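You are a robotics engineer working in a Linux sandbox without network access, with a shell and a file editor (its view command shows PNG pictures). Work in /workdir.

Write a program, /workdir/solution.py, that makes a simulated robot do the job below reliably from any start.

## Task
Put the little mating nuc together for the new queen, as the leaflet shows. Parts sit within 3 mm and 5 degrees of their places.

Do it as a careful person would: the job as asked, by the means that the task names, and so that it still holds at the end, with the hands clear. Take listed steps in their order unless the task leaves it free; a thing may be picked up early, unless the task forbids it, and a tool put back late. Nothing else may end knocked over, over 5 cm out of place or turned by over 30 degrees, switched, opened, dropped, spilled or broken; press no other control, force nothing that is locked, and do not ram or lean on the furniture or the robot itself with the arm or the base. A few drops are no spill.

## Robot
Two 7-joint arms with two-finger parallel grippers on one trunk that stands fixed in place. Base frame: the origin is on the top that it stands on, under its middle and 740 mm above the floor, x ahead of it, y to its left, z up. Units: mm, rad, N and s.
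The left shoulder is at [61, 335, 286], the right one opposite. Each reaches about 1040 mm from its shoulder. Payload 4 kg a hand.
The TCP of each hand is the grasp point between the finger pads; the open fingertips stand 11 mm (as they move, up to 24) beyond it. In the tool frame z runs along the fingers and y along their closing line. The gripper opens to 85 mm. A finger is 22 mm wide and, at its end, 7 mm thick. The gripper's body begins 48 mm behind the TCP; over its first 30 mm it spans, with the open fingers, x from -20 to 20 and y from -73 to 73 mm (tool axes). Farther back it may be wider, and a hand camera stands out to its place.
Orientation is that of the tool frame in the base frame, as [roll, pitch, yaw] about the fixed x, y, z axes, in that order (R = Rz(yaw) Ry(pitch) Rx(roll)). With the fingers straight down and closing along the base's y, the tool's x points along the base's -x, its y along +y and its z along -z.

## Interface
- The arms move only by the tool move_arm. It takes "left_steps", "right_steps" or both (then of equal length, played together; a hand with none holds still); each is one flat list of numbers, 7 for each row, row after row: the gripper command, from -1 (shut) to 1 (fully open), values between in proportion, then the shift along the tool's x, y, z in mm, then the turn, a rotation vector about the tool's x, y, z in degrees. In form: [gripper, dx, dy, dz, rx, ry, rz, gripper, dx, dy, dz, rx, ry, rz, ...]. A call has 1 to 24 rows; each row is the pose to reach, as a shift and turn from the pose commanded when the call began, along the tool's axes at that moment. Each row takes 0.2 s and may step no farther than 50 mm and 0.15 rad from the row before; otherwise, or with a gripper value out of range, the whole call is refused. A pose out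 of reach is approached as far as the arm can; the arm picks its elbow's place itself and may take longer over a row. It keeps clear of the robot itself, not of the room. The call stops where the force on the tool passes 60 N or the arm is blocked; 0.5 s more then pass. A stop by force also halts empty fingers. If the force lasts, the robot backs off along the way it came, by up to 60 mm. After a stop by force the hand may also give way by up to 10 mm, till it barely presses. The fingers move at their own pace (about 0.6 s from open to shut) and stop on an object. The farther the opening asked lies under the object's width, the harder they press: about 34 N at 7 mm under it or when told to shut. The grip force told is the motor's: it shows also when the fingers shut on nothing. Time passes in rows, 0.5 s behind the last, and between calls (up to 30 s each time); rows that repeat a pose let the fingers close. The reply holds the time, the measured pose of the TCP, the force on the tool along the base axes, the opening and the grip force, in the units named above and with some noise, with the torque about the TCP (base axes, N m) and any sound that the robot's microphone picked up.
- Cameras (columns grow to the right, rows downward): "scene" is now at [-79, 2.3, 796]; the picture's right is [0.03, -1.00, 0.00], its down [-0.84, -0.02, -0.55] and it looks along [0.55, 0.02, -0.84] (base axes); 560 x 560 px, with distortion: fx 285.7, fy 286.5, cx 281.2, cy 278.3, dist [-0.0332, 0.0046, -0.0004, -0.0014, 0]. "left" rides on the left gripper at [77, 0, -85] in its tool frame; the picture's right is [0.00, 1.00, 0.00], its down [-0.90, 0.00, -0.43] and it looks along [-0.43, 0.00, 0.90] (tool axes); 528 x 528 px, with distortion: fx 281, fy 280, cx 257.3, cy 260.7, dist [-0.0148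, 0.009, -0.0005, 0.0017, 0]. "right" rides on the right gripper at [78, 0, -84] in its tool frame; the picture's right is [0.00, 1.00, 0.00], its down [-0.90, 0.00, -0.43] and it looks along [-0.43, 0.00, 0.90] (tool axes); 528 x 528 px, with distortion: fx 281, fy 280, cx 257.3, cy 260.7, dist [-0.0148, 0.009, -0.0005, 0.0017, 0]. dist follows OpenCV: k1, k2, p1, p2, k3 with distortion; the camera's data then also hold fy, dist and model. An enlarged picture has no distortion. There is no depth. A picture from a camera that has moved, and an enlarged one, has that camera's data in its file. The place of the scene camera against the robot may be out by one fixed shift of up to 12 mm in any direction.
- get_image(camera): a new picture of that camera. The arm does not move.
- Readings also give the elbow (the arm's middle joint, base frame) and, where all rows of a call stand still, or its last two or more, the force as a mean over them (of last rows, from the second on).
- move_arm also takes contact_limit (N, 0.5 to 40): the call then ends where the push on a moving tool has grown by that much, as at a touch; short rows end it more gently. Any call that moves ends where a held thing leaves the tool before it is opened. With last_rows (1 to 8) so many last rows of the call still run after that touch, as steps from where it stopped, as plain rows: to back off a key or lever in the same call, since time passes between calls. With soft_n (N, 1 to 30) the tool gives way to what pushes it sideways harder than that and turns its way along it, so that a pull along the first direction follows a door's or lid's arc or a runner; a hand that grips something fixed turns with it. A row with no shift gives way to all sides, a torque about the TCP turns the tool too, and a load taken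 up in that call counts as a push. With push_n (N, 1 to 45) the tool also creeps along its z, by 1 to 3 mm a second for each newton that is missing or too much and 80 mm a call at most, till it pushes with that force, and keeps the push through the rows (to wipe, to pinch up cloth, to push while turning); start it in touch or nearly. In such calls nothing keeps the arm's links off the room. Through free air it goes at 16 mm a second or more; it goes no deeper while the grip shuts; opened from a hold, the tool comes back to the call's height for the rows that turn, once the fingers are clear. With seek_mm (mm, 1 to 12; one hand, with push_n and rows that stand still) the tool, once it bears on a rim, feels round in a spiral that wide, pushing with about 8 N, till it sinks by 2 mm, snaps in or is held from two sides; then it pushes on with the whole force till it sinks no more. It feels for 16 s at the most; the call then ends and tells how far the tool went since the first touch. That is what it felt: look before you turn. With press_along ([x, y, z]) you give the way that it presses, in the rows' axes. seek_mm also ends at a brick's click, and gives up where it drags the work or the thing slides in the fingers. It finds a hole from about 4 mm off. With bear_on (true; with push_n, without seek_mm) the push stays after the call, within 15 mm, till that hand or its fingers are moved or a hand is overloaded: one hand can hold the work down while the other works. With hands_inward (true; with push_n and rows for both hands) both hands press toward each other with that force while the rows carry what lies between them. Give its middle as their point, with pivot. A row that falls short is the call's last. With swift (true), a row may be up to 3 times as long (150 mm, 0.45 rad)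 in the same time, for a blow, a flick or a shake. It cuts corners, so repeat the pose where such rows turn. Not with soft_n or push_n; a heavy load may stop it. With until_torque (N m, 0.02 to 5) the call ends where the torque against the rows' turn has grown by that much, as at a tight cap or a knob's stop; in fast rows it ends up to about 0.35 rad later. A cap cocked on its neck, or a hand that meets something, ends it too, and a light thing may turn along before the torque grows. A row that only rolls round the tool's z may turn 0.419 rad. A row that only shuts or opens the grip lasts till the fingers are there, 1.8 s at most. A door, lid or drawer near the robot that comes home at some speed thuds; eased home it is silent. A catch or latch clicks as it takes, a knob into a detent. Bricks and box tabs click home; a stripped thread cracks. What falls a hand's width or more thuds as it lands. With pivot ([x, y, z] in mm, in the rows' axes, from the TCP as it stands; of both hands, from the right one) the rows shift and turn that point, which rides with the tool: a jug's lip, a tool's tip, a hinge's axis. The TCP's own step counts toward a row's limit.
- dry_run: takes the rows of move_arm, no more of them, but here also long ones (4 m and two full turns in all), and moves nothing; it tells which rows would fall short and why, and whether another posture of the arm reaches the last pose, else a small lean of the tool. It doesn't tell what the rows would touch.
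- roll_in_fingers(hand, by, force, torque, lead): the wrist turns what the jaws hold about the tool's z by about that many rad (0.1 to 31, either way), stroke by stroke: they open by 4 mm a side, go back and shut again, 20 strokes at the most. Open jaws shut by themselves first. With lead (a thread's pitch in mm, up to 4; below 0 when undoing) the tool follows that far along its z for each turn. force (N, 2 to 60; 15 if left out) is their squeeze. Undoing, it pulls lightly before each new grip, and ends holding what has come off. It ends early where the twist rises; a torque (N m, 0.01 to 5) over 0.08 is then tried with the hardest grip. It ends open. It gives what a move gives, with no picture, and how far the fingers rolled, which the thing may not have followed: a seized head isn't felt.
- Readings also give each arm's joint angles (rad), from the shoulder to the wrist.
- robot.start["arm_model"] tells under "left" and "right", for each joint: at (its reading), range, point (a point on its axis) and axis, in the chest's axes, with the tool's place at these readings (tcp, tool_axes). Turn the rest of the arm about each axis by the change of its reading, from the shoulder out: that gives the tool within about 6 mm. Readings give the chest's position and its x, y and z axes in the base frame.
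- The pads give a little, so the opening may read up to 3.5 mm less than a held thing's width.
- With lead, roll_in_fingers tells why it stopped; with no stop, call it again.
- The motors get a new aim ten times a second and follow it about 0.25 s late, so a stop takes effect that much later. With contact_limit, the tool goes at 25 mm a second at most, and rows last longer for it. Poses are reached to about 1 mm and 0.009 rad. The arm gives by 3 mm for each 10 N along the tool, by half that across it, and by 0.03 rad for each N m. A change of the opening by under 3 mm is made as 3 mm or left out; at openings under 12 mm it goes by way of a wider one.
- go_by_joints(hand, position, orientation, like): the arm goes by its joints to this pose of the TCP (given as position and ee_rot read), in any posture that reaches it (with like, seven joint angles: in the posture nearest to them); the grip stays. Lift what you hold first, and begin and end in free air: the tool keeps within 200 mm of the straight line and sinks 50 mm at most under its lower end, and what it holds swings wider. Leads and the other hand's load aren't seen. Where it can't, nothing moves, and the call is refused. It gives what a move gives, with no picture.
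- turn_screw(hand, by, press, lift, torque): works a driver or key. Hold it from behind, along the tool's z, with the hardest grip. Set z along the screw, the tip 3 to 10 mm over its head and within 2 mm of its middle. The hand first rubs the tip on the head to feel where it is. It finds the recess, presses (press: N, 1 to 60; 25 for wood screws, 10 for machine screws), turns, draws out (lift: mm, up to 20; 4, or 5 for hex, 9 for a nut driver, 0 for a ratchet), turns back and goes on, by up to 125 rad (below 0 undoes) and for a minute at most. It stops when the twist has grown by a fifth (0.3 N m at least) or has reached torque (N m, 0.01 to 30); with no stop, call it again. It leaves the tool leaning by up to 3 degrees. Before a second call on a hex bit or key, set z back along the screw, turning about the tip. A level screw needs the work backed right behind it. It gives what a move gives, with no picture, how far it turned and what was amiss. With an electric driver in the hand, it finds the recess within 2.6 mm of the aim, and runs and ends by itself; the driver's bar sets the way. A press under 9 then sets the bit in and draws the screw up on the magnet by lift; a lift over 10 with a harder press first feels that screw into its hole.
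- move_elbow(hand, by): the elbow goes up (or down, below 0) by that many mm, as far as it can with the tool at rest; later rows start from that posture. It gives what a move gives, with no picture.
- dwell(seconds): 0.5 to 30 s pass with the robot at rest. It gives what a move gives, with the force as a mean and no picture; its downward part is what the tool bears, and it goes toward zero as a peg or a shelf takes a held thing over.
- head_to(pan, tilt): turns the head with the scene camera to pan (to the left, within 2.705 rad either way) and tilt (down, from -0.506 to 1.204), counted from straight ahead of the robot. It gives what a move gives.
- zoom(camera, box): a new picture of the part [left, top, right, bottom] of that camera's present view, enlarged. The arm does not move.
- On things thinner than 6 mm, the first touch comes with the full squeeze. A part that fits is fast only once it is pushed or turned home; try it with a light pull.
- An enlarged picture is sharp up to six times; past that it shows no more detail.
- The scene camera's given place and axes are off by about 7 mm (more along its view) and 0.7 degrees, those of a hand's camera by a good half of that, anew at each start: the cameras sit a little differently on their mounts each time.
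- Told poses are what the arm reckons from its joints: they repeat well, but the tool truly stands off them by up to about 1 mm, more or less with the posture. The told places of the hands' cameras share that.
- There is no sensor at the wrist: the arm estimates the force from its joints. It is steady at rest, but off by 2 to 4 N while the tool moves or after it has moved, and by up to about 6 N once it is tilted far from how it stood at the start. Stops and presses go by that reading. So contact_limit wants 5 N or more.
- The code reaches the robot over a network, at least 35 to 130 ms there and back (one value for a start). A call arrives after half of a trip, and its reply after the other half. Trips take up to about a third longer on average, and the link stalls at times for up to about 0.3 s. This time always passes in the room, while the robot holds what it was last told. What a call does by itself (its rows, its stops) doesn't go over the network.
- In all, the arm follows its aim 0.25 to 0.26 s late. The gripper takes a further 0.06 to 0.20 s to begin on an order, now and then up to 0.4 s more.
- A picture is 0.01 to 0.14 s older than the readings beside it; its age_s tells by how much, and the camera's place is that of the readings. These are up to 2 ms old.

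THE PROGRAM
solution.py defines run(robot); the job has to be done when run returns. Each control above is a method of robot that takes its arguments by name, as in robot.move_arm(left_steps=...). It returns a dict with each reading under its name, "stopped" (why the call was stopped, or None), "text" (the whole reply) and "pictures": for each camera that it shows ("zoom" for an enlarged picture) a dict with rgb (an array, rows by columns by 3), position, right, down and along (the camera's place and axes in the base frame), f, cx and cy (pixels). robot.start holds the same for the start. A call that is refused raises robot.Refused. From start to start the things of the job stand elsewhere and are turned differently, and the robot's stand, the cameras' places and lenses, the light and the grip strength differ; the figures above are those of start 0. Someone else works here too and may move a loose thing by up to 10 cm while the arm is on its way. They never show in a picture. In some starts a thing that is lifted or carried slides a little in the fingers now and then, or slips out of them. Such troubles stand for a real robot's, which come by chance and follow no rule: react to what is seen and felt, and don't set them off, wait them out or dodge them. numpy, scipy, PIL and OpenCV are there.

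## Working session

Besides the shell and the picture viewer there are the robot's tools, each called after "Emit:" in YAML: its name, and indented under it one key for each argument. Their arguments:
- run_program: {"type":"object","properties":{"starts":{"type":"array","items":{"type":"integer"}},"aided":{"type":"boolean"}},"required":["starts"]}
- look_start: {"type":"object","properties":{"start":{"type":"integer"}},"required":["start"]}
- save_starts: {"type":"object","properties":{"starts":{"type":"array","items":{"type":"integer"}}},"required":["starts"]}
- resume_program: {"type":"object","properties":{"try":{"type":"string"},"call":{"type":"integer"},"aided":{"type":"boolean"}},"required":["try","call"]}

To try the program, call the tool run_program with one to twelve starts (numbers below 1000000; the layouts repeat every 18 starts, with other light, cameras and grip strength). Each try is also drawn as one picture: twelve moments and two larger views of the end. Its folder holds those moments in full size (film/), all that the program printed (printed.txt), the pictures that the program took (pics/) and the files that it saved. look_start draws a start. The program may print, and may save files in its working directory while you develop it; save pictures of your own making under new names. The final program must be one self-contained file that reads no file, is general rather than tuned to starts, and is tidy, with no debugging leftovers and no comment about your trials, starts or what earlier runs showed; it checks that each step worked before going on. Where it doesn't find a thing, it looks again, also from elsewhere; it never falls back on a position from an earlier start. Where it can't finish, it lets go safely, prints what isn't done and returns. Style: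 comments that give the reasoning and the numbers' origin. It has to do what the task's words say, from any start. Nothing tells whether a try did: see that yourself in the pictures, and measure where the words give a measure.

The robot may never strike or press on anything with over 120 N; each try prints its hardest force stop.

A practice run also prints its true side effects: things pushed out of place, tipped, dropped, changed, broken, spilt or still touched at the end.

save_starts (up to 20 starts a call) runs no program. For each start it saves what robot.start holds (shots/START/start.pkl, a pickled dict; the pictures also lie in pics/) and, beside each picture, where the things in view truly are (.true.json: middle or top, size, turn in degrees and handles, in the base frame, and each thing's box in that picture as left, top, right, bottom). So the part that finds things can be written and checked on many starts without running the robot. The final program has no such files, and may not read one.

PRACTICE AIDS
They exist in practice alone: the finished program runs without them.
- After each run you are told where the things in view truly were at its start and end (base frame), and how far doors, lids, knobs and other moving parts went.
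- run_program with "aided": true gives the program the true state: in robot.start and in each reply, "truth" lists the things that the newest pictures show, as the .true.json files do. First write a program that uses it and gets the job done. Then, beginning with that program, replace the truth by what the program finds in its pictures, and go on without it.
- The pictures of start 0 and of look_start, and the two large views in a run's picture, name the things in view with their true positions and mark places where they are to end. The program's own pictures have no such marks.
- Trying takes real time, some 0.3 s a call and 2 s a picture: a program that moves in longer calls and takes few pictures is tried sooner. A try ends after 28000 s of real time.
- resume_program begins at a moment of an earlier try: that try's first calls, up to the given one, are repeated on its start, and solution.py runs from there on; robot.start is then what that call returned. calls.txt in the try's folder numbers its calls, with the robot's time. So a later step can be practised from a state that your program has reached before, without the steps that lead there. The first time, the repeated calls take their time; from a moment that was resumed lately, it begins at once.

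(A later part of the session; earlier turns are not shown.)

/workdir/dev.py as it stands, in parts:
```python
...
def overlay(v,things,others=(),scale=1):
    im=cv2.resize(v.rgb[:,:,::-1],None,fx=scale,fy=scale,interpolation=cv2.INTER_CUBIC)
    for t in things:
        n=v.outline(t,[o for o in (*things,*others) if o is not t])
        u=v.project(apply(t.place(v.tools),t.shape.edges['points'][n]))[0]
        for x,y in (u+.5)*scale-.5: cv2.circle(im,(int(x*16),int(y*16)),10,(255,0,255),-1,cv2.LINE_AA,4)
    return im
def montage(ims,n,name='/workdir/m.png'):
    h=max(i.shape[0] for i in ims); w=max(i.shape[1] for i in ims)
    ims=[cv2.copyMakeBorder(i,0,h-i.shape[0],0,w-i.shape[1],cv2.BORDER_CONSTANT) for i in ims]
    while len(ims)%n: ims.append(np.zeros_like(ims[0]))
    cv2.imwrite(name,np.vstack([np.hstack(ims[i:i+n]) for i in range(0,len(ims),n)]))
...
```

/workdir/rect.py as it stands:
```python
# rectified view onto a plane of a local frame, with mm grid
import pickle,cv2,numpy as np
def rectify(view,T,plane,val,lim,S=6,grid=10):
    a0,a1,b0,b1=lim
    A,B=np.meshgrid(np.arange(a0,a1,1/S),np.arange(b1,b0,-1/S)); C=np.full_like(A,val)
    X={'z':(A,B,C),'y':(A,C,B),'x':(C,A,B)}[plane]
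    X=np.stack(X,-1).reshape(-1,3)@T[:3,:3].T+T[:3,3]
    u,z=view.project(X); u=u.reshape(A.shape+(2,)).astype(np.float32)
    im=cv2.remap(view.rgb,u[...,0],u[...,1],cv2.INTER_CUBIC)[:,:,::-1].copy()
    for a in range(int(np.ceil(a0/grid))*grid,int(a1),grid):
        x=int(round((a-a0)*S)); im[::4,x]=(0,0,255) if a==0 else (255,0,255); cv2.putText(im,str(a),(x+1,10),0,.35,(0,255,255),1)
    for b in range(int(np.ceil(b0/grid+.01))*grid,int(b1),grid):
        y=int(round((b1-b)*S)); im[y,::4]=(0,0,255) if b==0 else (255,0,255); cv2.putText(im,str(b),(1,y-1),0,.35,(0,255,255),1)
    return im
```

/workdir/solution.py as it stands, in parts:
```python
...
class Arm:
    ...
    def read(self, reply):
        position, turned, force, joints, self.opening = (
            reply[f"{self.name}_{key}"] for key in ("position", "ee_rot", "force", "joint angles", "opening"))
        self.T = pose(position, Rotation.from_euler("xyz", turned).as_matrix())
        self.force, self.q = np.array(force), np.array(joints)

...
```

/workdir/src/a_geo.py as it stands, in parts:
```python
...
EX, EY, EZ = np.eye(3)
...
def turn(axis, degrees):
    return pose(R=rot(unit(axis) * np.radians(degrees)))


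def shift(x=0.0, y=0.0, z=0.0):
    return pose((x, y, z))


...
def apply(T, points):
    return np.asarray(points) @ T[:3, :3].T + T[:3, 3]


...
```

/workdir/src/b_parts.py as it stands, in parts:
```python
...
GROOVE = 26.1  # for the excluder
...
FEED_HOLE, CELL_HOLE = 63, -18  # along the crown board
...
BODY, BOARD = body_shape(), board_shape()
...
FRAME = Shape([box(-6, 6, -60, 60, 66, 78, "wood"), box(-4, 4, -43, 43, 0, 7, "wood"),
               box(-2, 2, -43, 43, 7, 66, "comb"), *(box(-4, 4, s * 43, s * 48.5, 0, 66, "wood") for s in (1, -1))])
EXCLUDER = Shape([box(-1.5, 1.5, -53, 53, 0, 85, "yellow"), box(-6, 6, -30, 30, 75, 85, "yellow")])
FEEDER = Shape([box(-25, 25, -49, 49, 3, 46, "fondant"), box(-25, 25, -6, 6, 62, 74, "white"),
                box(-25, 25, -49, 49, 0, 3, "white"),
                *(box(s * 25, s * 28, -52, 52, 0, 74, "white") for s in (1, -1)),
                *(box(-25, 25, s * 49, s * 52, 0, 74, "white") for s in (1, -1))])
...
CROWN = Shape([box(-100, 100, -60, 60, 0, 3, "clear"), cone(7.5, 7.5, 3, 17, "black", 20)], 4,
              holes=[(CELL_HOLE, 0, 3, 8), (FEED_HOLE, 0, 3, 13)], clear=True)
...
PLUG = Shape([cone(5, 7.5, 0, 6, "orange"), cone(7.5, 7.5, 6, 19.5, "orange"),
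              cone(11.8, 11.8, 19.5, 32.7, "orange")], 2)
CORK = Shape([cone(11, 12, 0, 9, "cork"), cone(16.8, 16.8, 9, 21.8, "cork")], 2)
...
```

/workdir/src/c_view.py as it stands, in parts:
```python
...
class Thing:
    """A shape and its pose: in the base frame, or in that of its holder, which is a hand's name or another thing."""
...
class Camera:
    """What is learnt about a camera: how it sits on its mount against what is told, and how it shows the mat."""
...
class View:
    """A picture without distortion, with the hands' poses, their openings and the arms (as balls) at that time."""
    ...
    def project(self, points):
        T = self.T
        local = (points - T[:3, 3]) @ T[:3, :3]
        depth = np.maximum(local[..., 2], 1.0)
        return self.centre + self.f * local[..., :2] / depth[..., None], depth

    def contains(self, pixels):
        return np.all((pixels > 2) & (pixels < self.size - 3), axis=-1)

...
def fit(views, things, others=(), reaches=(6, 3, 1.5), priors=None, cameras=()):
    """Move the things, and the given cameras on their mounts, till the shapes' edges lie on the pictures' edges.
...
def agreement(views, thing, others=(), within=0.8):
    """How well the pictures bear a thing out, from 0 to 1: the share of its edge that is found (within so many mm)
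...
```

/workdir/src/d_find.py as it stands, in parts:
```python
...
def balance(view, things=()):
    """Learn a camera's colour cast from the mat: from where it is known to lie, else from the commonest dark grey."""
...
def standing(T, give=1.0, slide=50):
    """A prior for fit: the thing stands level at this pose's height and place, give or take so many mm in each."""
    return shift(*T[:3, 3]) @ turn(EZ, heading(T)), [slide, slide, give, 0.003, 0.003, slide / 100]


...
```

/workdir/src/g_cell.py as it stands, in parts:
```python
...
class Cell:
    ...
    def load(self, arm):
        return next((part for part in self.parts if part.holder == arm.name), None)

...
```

```bash
cd /workdir && sed -n 60,135p src/c_view.py; grep -n "def overlay" -A14 *.py | head -30; grep -n "def look" -A32 src/g_cell.py src/h_watch.py | cut -d- -f2- | cut -c1-140; grep -n "Part(" src/*.py | cut -c1-170
```

```text
class View:
    """A picture without distortion, with the hands' poses, their openings and the arms (as balls) at that time."""

    def __init__(self, picture, camera, tools=None, openings=None, balls=None):
        self.camera, self.tools, self.openings, self.balls = camera, tools or {}, openings, balls
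        self.f, self.centre = picture["f"], np.array([picture["cx"], picture["cy"]]) - 0.5  # told from a pixel's corner
        self.rgb = np.ascontiguousarray(picture["rgb"])
        if "dist" in picture:
            K = np.array([[self.f, 0, self.centre[0]], [0, picture["fy"], self.centre[1]], [0, 0, 1]])
            square = K.copy()
            square[1, 1] = self.f
            self.rgb = cv2.undistort(self.rgb, K, np.array(picture["dist"], float), None, square)
        axes = np.array([picture["right"], picture["down"], picture["along"]]).T
        self.told = pose(picture["position"], Rotation.from_matrix(axes).as_matrix())
        self.size = np.array(self.rgb.shape[1::-1])

    @property
    def T(self):
        return self.told @ self.camera.mount

    def project(self, points):
        T = self.T
        local = (points - T[:3, 3]) @ T[:3, :3]
        depth = np.maximum(local[..., 2], 1.0)
        return self.centre + self.f * local[..., :2] / depth[..., None], depth

    def contains(self, pixels):
        return np.all((pixels > 2) & (pixels < self.size - 3), axis=-1)

    def rays(self, pixels):
        local = np.concatenate([(pixels - self.centre) / self.f, np.ones(np.shape(pixels)[:-1] + (1,))], -1)
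        return unit(local @ self.T[:3, :3].T)

    @cached_property
    def smooth(self):
        return cv2.GaussianBlur(self.rgb.astype(np.float32), (0, 0), 0.8)

    @cached_property
    def slopes(self):
        """Colour change per pixel, to the right and downward."""
        return cv2.Sobel(self.smooth, -1, 1, 0, scale=1 / 8), cv2.Sobel(self.smooth, -1, 0, 1, scale=1 / 8)

    def tints(self, pixels=None):
        """The colours at these pixels (or at all), in the terms of COLOURS."""
        level = np.log((self.smooth if pixels is None else sample(self.smooth, pixels)) + 8)
        return level @ np.array([[1, 0, 1 / 3], [-1, -1, 1 / 3], [0, 1, 1 / 3]], np.float32) - self.camera.cast

    def grippers(self):
        return [Thing(gripper_shape(round(self.openings[h]), h != self.camera.name), T) for h, T in self.tools.items()]

    def hidden(self, thing, points, things):
        """Which of a thing's points lie behind one of these things or the robot? The grippers are taken 1 mm larger,
        so that their edges are not mistaken for a part's."""
        eye = self.T[:3, 3]
        if thing.shape is PADS:
            return np.full(len(points), thing.holder != self.camera.name)
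        return (covered(eye, points, things, self.tools, self.balls)
                | covered(eye, points, self.grippers(), self.tools, inset=-1.0))

    def outline(self, thing, others):
        """Numbers of the thing's edge samples that this picture can show."""
        edges, T = thing.shape.edges, thing.place(self.tools)
        eye = apply(inv(T), self.T[:3, 3])
        to_eye = unit(eye - edges["points"])
        a, b = np.sum(to_eye * edges["n1"], 1), np.sum(to_eye * edges["n2"], 1)
        shown = (a * b < 0) | (edges["crease"] & (np.minimum(a, b) > 0))
        shown &= np.abs(np.sum(to_eye * edges["along"], 1)) < 0.97
        points = apply(T, edges["points"])
        if thing.shape.clear:  # against the pale nuc a clear sheet's border doesn't show; its holes and its knob do
            border = np.abs(edges["points"][:, :2] / thing.shape.high[:2]).max(1) > 0.99
            bodies = [t for t in others if t.shape is BODY]
            shown &= ~(border & covered(self.T[:3, 3], 3 * points - 2 * self.T[:3, 3], bodies, self.tools, inset=-2))
        numbers = np.flatnonzero(shown & self.contains(self.project(points)[0]))
        hidden = self.hidden(thing, points[numbers], list(others)) | thing.shape.hides(eye, edges["points"][numbers])
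        return numbers[~hidden]

dev.py:12:def overlay(v,things,others=(),scale=1):
dev.py-13-    im=cv2.resize(v.rgb[:,:,::-1],None,fx=scale,fy=scale,interpolation=cv2.INTER_CUBIC)
dev.py-14-    for t in things:
dev.py-15-        n=v.outline(t,[o for o in (*things,*others) if o is not t])
dev.py-16-        u=v.project(apply(t.place(v.tools),t.shape.edges['points'][n]))[0]
dev.py-17-        for x,y in (u+.5)*scale-.5: cv2.circle(im,(int(x*16),int(y*16)),10,(255,0,255),-1,cv2.LINE_AA,4)
dev.py-18-    return im
dev.py-19-def montage(ims,n,name='/workdir/m.png'):
dev.py-20-    h=max(i.shape[0] for i in ims); w=max(i.shape[1] for i in ims)
dev.py-21-    ims=[cv2.copyMakeBorder(i,0,h-i.shape[0],0,w-i.shape[1],cv2.BORDER_CONSTANT) for i in ims]
dev.py-22-    while len(ims)%n: ims.append(np.zeros_like(ims[0]))
dev.py-23-    cv2.imwrite(name,np.vstack([np.hstack(ims[i:i+n]) for i in range(0,len(ims),n)]))
dev.py-24-def fmt(T): return '(%.1f %.1f %.1f | %.2f %.2f %.2f)'%(*T[:3,3],*Rotation.from_matrix(T[:3,:3]).as_euler('xyz',degrees=True))
dev.py-25-np.set_printoptions(precision=2,suppress=True,linewidth=160)
dev.py-26-def tools_of(r):
src/g_cell.py:211:    def look(self, arm, target=None, radius=None):
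212-        """A picture from a hand's camera (or with None from the scene camera), enlarged round a target if given."""
213-        camera = arm.camera if arm else self.scene
214-        first = self.robot.start["pictures"][camera.name]
215-        size = len(first["rgb"])
216-        centre, half = np.full(2, size / 2), size / 2
217-        if target is not None:
218-            T = (arm.T @ arm.eye if arm else View(first, camera).told) @ camera.mount
219-            *across, depth = apply(inv(T), target)
220-            scale = first["f"] / max(depth, 1)
221-            half = np.clip(radius * scale, size / 12, size / 2)  # six times enlarged is the most that shows more
222-            centre = np.clip((first["cx"], first["cy"]) + scale * np.array(across), half, size - half)
223-        picture = self.robot.zoom(camera=camera.name, box=[*map(float, centre - half), *map(float, centre + half)])
224-        balls = np.vstack([a.balls(a.q)[:None if a is not arm else -4] for a in self.arms.values()])
225-        openings = {name: a.opening for name, a in self.arms.items()}
226-        view = View(picture["pictures"]["zoom"], camera, self.tools(), openings, balls)
227-        if arm:  # the joints' readings place the camera more truly than the picture's data do
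228-            view.told = arm.T @ arm.eye
229-        return view
230-
231-    def go_and_see(self, arm, points, earlier=(), slants=(35,), distances=(220, 300), subjects=(), room=15):
232-        """Bring the hand's camera to where it sees these points well, from another side than the earlier views."""
233-        target, options = (points.min(0) + points.max(0)) / 2, []
234-        for azimuth, slant, distance in itertools.product(range(0, 360, 30), slants, distances):
235-            # The target is put 13.5 degrees off the tool's axis, where the fingers hide the least around it.
236-            T = turn(EZ, azimuth) @ turn(EY, 13.5 - slant) @ DOWN
237-            sight = apply(T @ turn(EY, -13.5), EZ)
238-            T[:3, 3] = target - distance * sight - T[:3, :3] @ arm.eye[:3, 3]
239-            alike = max([unit(target - view.T[:3, 3]) @ sight for view in earlier], default=0)
240-            if arm.might_reach(T):
241-                effort = apart(arm.T, T) / 400 + angle(arm.T, T) / 150 + RANDOM.random() / 3
242-                loss = 12 * max(alike - 0.65, 0) + (distance - distances[0]) / 100 + abs(slant - slants[0]) / 30
243-                options.append((effort + loss, T))
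-
src/h_watch.py:16:def lookalikes(shape, T):
17-    """The pose, and those that look much like it: half turns about the middle of the shape's main solid, or about the
18-    crown board's knob. The stubby round parts have nearly the same outline however they lie."""
19-    centres = [shape.middle if shape in (FRAME, FEEDER, CORK, PLUG) else shape.solids[0].corners.mean(0)]
20-    centres += [shape.solids[1].corners.mean(0)] * (shape is CROWN)
21-    turns = [turn(axis, 180) for axis in ((EZ,) if shape in (BODY, CROWN, ROOF) else (EX, EY, EZ))]
22-    if shape in (CORK, PLUG):
23-        turns = [pose(R=Rotation.align_vectors([axis], [EZ])[0].as_matrix()) for axis in even_directions(30)]
24-    return [T] + [T @ pose(centre) @ R @ pose(-centre) for centre in centres for R in turns]
25-
26-
27-def pinched(part, T):
28-    """A part's pose in the tool frame once the jaws have shut on it at T. Flat pads square and centre what they hold,
29-    but leave a round knob turned as it was."""
30-    off = T @ part.grip.T
31-    spin = rotvec(off) * (EY + EZ if part.shape is CROWN else EY)
32-    pinch = shift(z=fingertip(part.grip.width) - 5)
33-    return pinch @ pose((inv(pinch) @ off @ pinch)[:3, 3] * (1, 0, 1), rot(spin)) @ inv(pinch) @ inv(part.grip.T)
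34-
35-
36-class Watch(Cell):
37-    def survey(self):
38-        """Find everything, and on the way learn how the cameras sit on their mounts."""
39-        for arm in self.arms.values():  # nothing is known yet: up first, then aside
40-            self.play(arm, rows_between(arm.T, arm.pulled_in(raised(arm.T, max(0, 350 - arm.T[2, 3])))))
41-        for arm in sorted(self.arms.values(), key=lambda a: -a.side * a.T[1, 3]):
42-            self.park(arm)
43-        board, body = self.board, self.body
44-        wide = self.look(None)
45-        balance(wide)
46-        best_of(board, search_board(wide), [wide], [], (20, 10, 6), 4, standing)
47-        scene = self.look(None, board.T[:3, 3], 520)
48-        balance(scene, [board])
src/f_grips.py:101:class Part(Thing):
src/f_grips.py:128:    slides = [Part(name, shape, SLIDE_GRIPS, (x, -70.3, 8), (0,), [(0, -3, 115), 48, 32], [EY, EX],
src/f_grips.py:132:        [Part("queen excluder", EXCLUDER, EXCLUDER_GRIPS, (GROOVE, 0, 12), both, [118, 94, 79, 62], [EX, EY],
src/f_grips.py:134:        [Part("feeder", FEEDER, FEEDER_GRIPS, (63.1, 0, 12), both, [118, 94, 74], [EY, EX])],
src/f_grips.py:135:        [Part("comb frame", FRAME, FRAME_GRIPS, (x, 0, 19), both, [110, 29, 17], [EY], [shift(rack, -75, MAT)], key=66)
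src/f_grips.py:138:        [Part("crown board", CROWN, CROWN_GRIPS, (0, 0, 99), (0,), [55, 15], [EY, EX],
src/f_grips.py:140:        [Part("cork", CORK, CORK_GRIPS, (FEED_HOLE, 0, 93), any_way, [45, 16], [EX, EY], [shift(118, -120, 22)],
src/f_grips.py:142:         Part("cell plug", PLUG, PLUG_GRIPS, (CELL_HOLE, 0, 82.5), any_way, [55, 26], [EX, EY], [shift(50, -120, 11)],
src/f_grips.py:144:        [Part("roof", ROOF, ROOF_GRIPS, (0, 0, 97), both, [55, 18], [EY, EX])],
src/g_cell.py:30:        self.board, self.leaflet, self.body = Thing(BOARD), Thing(LEAFLET, slack=25), Part("nuc body", BODY)
```

```bash
cd /workdir && export OMP_NUM_THREADS=1 OPENBLAS_NUM_THREADS=1 && sed -n 1,11p dev.py && sed -n 101,126p src/f_grips.py && grep -n "^def " src/f_grips.py && cat > inner.py <<'E'
# usage: inner.py batch  start,bx,by,turn[,lid] ...  -> seats of the inner parts drawn on the picture that shows them best
from dev import *
import sys,glob,json
ims=[]
for a in sys.argv[2:]:
    n,bx,by,bt,*lid=a.split(','); T0=shift(float(bx),float(by),9)@turn(EZ,float(bt))@shift(y=3.8)
    seats=[(EXCLUDER,GROOVE,0,12),(FEEDER,63.1,0,12)]+[(FRAME,x,0,19) for x in (-72,-36,0)]
    if lid: seats=[(CROWN,0,0,99),(CORK,FEED_HOLE,0,93),(PLUG,CELL_HOLE,0,82.5)]
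    best=None
    for f in sorted(glob.glob('runs/%s_start%s/pics/*_zoom.json'%(sys.argv[1],n))):
        d=json.load(open(f)); 
        if d['position'][2]>500 or d['along'][2]>-.75: continue
        d['rgb']=cv2.imread(f[:-4]+'png')[:,:,::-1]; v=View(d,Camera('right')); balance(v)
        body=Thing(BODY,T0); 
        if not v.contains(v.project(apply(T0,np.array([[0,0,100.],[80,0,100],[-80,0,100]])))[0]).all(): continue
        parts=[Thing(s,T0@shift(*p)) for s,*p in seats]
        fit([v],[body],parts,(6,3,1.5),{body:standing(T0,3,2)})
        parts=[Thing(s,body.T@shift(*p)) for s,*p in seats]
        sc=[agreement([v],p,parts+[body]) for p in parts]; q=sum(sc)+3*min(sc)
        if best is None or q>best[0]: best=(q,f,v,body,parts,sc)
    q,f,v,body,parts,sc=best; u=v.project(apply(body.T,np.array([0,0,90.])))[0]; r=v.f*125/np.linalg.norm(v.T[:3,3]-apply(body.T,90*EZ))
    s=210/r; im=cv2.copyMakeBorder(overlay(v,parts,[body],s),500,500,500,500,0); x,y=(u*s+500).astype(int); im=im[y-210:y+210,x-210:x+210].copy()
    cv2.putText(im,n,(4,22),0,.7,(0,255,255),2); ims.append(im); out=[]
    for p in parts:
        T=p.T; fit([v],[p],[o for o in parts if o is not p]+[body],(4,2.5,1.5,1),{p:(T,[3,3,3,.05,.05,.05])}); out.append('%.1f'%np.linalg.norm(apply(p.T,p.shape.middle)-apply(T,p.shape.middle)))
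    print(n,f[-13:],np.round(sc,2),'off by',out,flush=True)
montage(ims,3)
E
python inner.py 029 168,450,55,47 169,419,0,90 170,438,57,45 171,419,100,90 172,438,57,45 163,504,34,45,lid
```

```text
import glob,pickle,json,sys,os,time
exec(''.join(open(f).read() for f in sorted(glob.glob('/workdir/src/*.py'))))
from rect import rectify
def truth(s):
    seen={}
    for c in ['scene','left','right']:
        for t in json.load(open(f'/workdir/shots/{s%18}/pics/000_{c}.true.json'))['things']:
            seen[(t['name'],tuple(t['centre']))]=t
    return list(seen.values())
def oldview(path,cam,mounts):
    return View(pickle.load(open(path+'.pkl','rb')),mounts[cam])
class Part(Thing):
    """A part and what is to become of it.

    seat: its origin in the body's frame when it is in. turns: the headings in which it fits there. stops: offsets from
    the seat at which it is looked at on its way in; the second is 7 mm above where it first has to fit. nudges: the
    directions in which that fit is tight. homes: its poses in the board's racks. key: the height in the part at which
    it has to fit. push: the force (N) with which it may be pushed home; tapered ends need more to centre themselves.
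    """

    def __init__(self, name, shape, grips_=(), seat=None, turns=(), stops=(), nudges=(), homes=(), key=0, push=8):
        super().__init__(shape)
        self.name, self.grips, self.nudges, self.homes = name, grips_, nudges, homes
        self.key, self.push = key * EZ, push
        self.seats = [pose(seat) @ turn(EZ, degrees) for degrees in turns]
        self.stops = [np.array(stop if np.ndim(stop) else (0, 0, stop), float) for stop in stops]
        self.round = len(turns) > 2
        self.grip = None  # by which it is held
        self.anchor = None  # its pose in the fingers when it was last seen to have moved there
        self.views = []  # close pictures of it where it lies now
        self.sure = False  # is its pose known well enough to reach for it?
        self.last = None  # where it was lost from sight
        self.source = None  # where it was taken from


def list_steps():
    """The leaflet's steps in their order; within a step the order is free."""
16:def bearing(shape, grip):
24:def grips(anchors, closing, width, approaches, beyond, leans=(0,), cost=0.0, skews=(0,)):
36:def round_grips(anchor, width, approach, beyond, leans, cost=0.0):
41:def odd_grips(shape, T, count=900):
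125:def list_steps():
168 170_zoom.json [0.34 0.19 0.23 0.27 0.63] off by ['0.3', '1.2', '0.4', '0.7', '1.0']
169 183_zoom.json [0.33 0.14 0.18 0.32 0.57] off by ['0.6', '2.3', '1.2', '0.3', '0.4']
170 187_zoom.json [0.36 0.13 0.28 0.62 0.01] off by ['1.0', '1.8', '0.6', '0.6', '0.3']
171 244_zoom.json [0.22 0.23 0.21 0.3  0.44] off by ['0.7', '2.2', '1.4', '1.5', '2.3']
172 137_zoom.json [0.39 0.24 0.28 0.6  0.02] off by ['1.1', '1.0', '0.4', '0.6', '0.3']
163 234_zoom.json [0.59 0.   0.  ] off by ['0.4', '0.5', '1.0']
```

View /workdir/m.png

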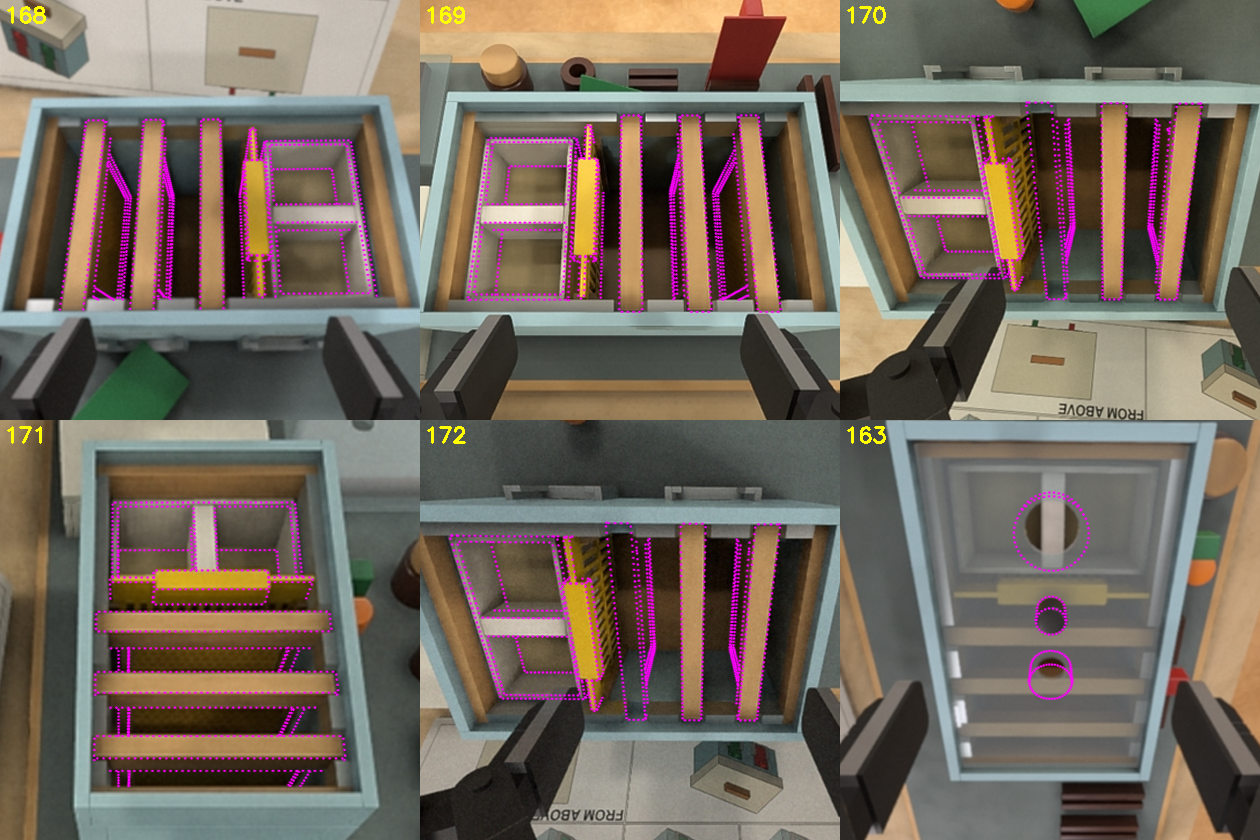

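```bash
cd /workdir && export OMP_NUM_THREADS=1 OPENBLAS_NUM_THREADS=1 && sed -i 's/q=sum(sc)+3\*min(sc)/q=sum(sc)+12*min(sc)+(0 if lid else 6*sc[-1])/; s/\[\[0,0,100.\],\[80,0,100\],\[-80,0,100\]\]/[[0,0,100.],[50,0,100],[-20,0,100]]/; s/d\[.along.\]\[2\]>-.75/d["along"][2]>-.5/' inner.py && python inner.py 029 170,438,57,45 172,438,57,45 163,504,34,45,lid
```

```text
170 216_zoom.json [0.16 0.14 0.27 0.33 0.13] off by ['1.2', '2.8', '0.6', '0.8', '1.6']
172 231_zoom.json [0.1  0.04 0.39 0.5  0.36] off by ['0.4', '0.9', '1.6', '1.0', '0.4']
163 234_zoom.json [0.59 0.   0.  ] off by ['0.4', '0.5', '1.0']
```

View /workdir/m.png

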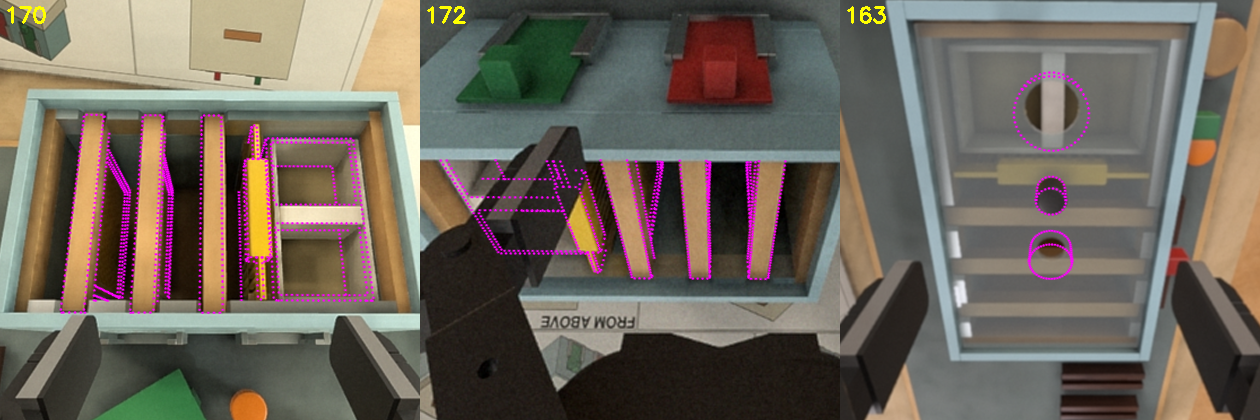

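```bash
cd /workdir && export OMP_NUM_THREADS=1 && python - <<'E'
from dev import *
fs=[f for f in sorted(glob.glob('runs/029_start163/pics/*_zoom.png')) if int(os.path.basename(f)[:3])>250]
ims=[]
for f in fs:
    im=cv2.resize(cv2.imread(f),(264,264),interpolation=cv2.INTER_AREA); cv2.putText(im,os.path.basename(f)[:3],(2,18),0,.6,(0,255,255),2); ims.append(im)
print(len(ims)); montage(ims[:25],5)
E
```

```text
28
```

View /workdir/m.png

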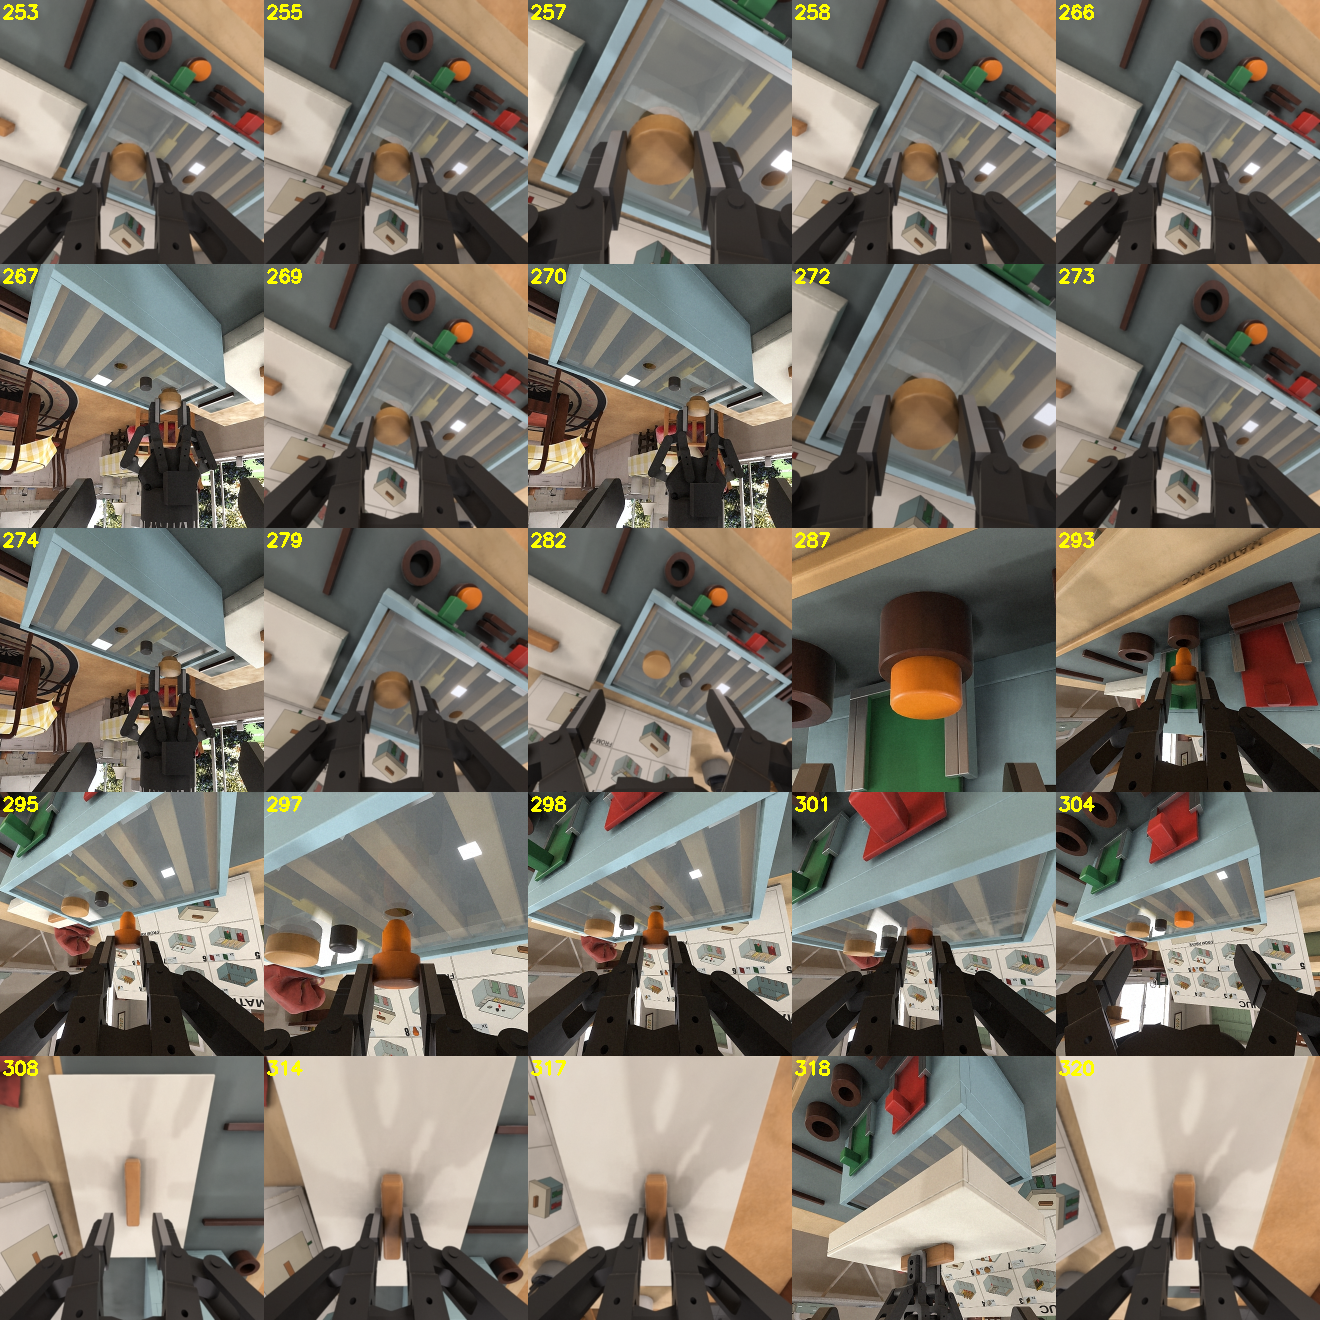

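```bash
cd /workdir && cmp solution.py runs/029_start172/solution.py && echo "same as the tried file"; grep -nE "open\(|pickle|np\.load|imread|imwrite|truth|sleep|import os|import sys|TODO|debug|DEBUG" solution.py; echo "--prints"; grep -n "print(" solution.py | cut -c1-130; echo "--words"; grep -niE "trial|\bruns?\b|start [0-9]|starts|earlier (run|tr)|practice|simulat" solution.py | cut -c1-150; echo "--unused"; python - <<'E'
import ast,re
s=open('/workdir/solution.py').read(); t=ast.parse(s)
names=[n.name for n in ast.walk(t) if isinstance(n,(ast.FunctionDef,ast.ClassDef))]
for n in t.body:
    if isinstance(n,ast.Assign):
        names+=[x.id for g in n.targets for x in ast.walk(g) if isinstance(x,ast.Name)]
print([n for n in set(names) if len(re.findall(r'\b'+n+r'\b',s))<2])
print('longest line',max(map(len,s.splitlines())))
E
sed -n 1,26p src/b_parts.py; sed -n 1,28p src/g_cell.py
```

```text
same as the tried file
--prints
2267:                print(f"Looking again: {trouble}")
2280:                print(f"Trying again: {trouble}")
2287:            print(f"The {part.name} is in.")
2297:                    print(f"While clearing away: {trouble}")
2308:    print("Not done: " + ", ".join(missing) if missing else "The nuc is put together.")
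--words
188:    def entries(self, starts, ends, inset=0.0):
190:        first = np.atleast_2d(starts).astype(np.float32) @ self.normals.T - self.offsets + np.float32(inset)
202:    def colour_on(self, starts, ends):
204:        entries = self.entries(starts, ends)
556:    """For each visible edge sample of a thing: the picture's four strongest edges that run beside it."""
1288:        """Run the tool through these poses, and in the last set another opening if one is given.
2300:def run(robot):
--unused
[]
longest line 120
# ---------------------------------------------------------------- the parts
# Sizes in mm, measured in close pictures. Each part's origin is the middle of its underside as it stands in the nuc.

# A colour is: log(red / green) and log(blue / green), both against the board's grey mat, the spread of each, and the
# range of the mean log level from deep shade to full light.
COLOURS = {
    "mat": (0.00, 0.00, 0.045, 0.04, 3.9, 4.95), "rack": (0.33, -0.10, 0.16, 0.09, 2.8, 4.5),
    "blue": (-0.08, 0.06, 0.05, 0.045, 4.2, 5.6), "white": (0.09, -0.02, 0.05, 0.06, 4.6, 5.7),
    "paper": (0.12, -0.07, 0.05, 0.07, 4.4, 5.6), "steel": (0.05, -0.02, 0.09, 0.09, 3.9, 5.5),
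    "wood": (0.31, -0.33, 0.08, 0.09, 3.7, 5.4), "handle": (0.38, -0.35, 0.06, 0.08, 4.3, 5.3),
    "cork": (0.32, -0.34, 0.06, 0.07, 4.1, 5.3), "fondant": (0.18, -0.23, 0.05, 0.07, 4.0, 5.2),
    "comb": (0.34, -0.88, 0.11, 0.22, 3.6, 5.1), "yellow": (0.25, -1.15, 0.09, 0.32, 3.8, 5.4),
    "red": (1.03, -0.06, 0.22, 0.11, 3.5, 5.2), "green": (-0.50, -0.35, 0.18, 0.10, 3.4, 5.1),
    "orange": (0.64, -0.80, 0.11, 0.36, 3.4, 5.2), "black": (0.04, 0.03, 0.10, 0.08, 2.0, 4.35),
    "pad": (0.05, -0.02, 0.15, 0.15, 2.0, 5.0), "clear": (0.01, 0.02, 0.11, 0.11, 4.5, 5.6),
}
COLOUR_NUMBER = {name: i for i, name in enumerate(COLOURS)}
COLOUR_TABLE = np.array(list(COLOURS.values()), np.float32)

MAT = 9.0  # the top of the board's mat
NOTCHES = (-72, -36, 0)  # along the body, for the frames
GROOVE = 26.1  # for the excluder
CHANNEL = 48  # to either side, on the outer wall, for the slides
FEED_HOLE, CELL_HOLE = 63, -18  # along the crown board


# ---------------------------------------------------------------- moving and looking

RELEASE = 5  # mm by which the jaws open to let go in the nuc; there is no room for more beside the end frames


def lean(T):
    """Degrees by which a tool's fingers point off straight down."""
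    return 180 - tilt(T)


def backed(T, by):
    return T @ shift(z=-by)


def unturned(goal, T, key):
    """The goal in the orientation of T if that is near enough, with the key point (tool frame) kept in its place.

    The wrist's joints stick within 0.009 rad, so asking for a smaller turn only shakes the tool about.
    """
    return goal if angle(T, goal) > 0.6 else pose(apply(goal, key) - T[:3, :3] @ key, T[:3, :3])


class Cell:
    """The robot among the things on the table: it knows where they are, moves clear of them and looks at them."""

    def __init__(self, robot):
        self.robot = robot
        self.arms = {name: Arm(name, robot.start) for name in ("left", "right")}
```

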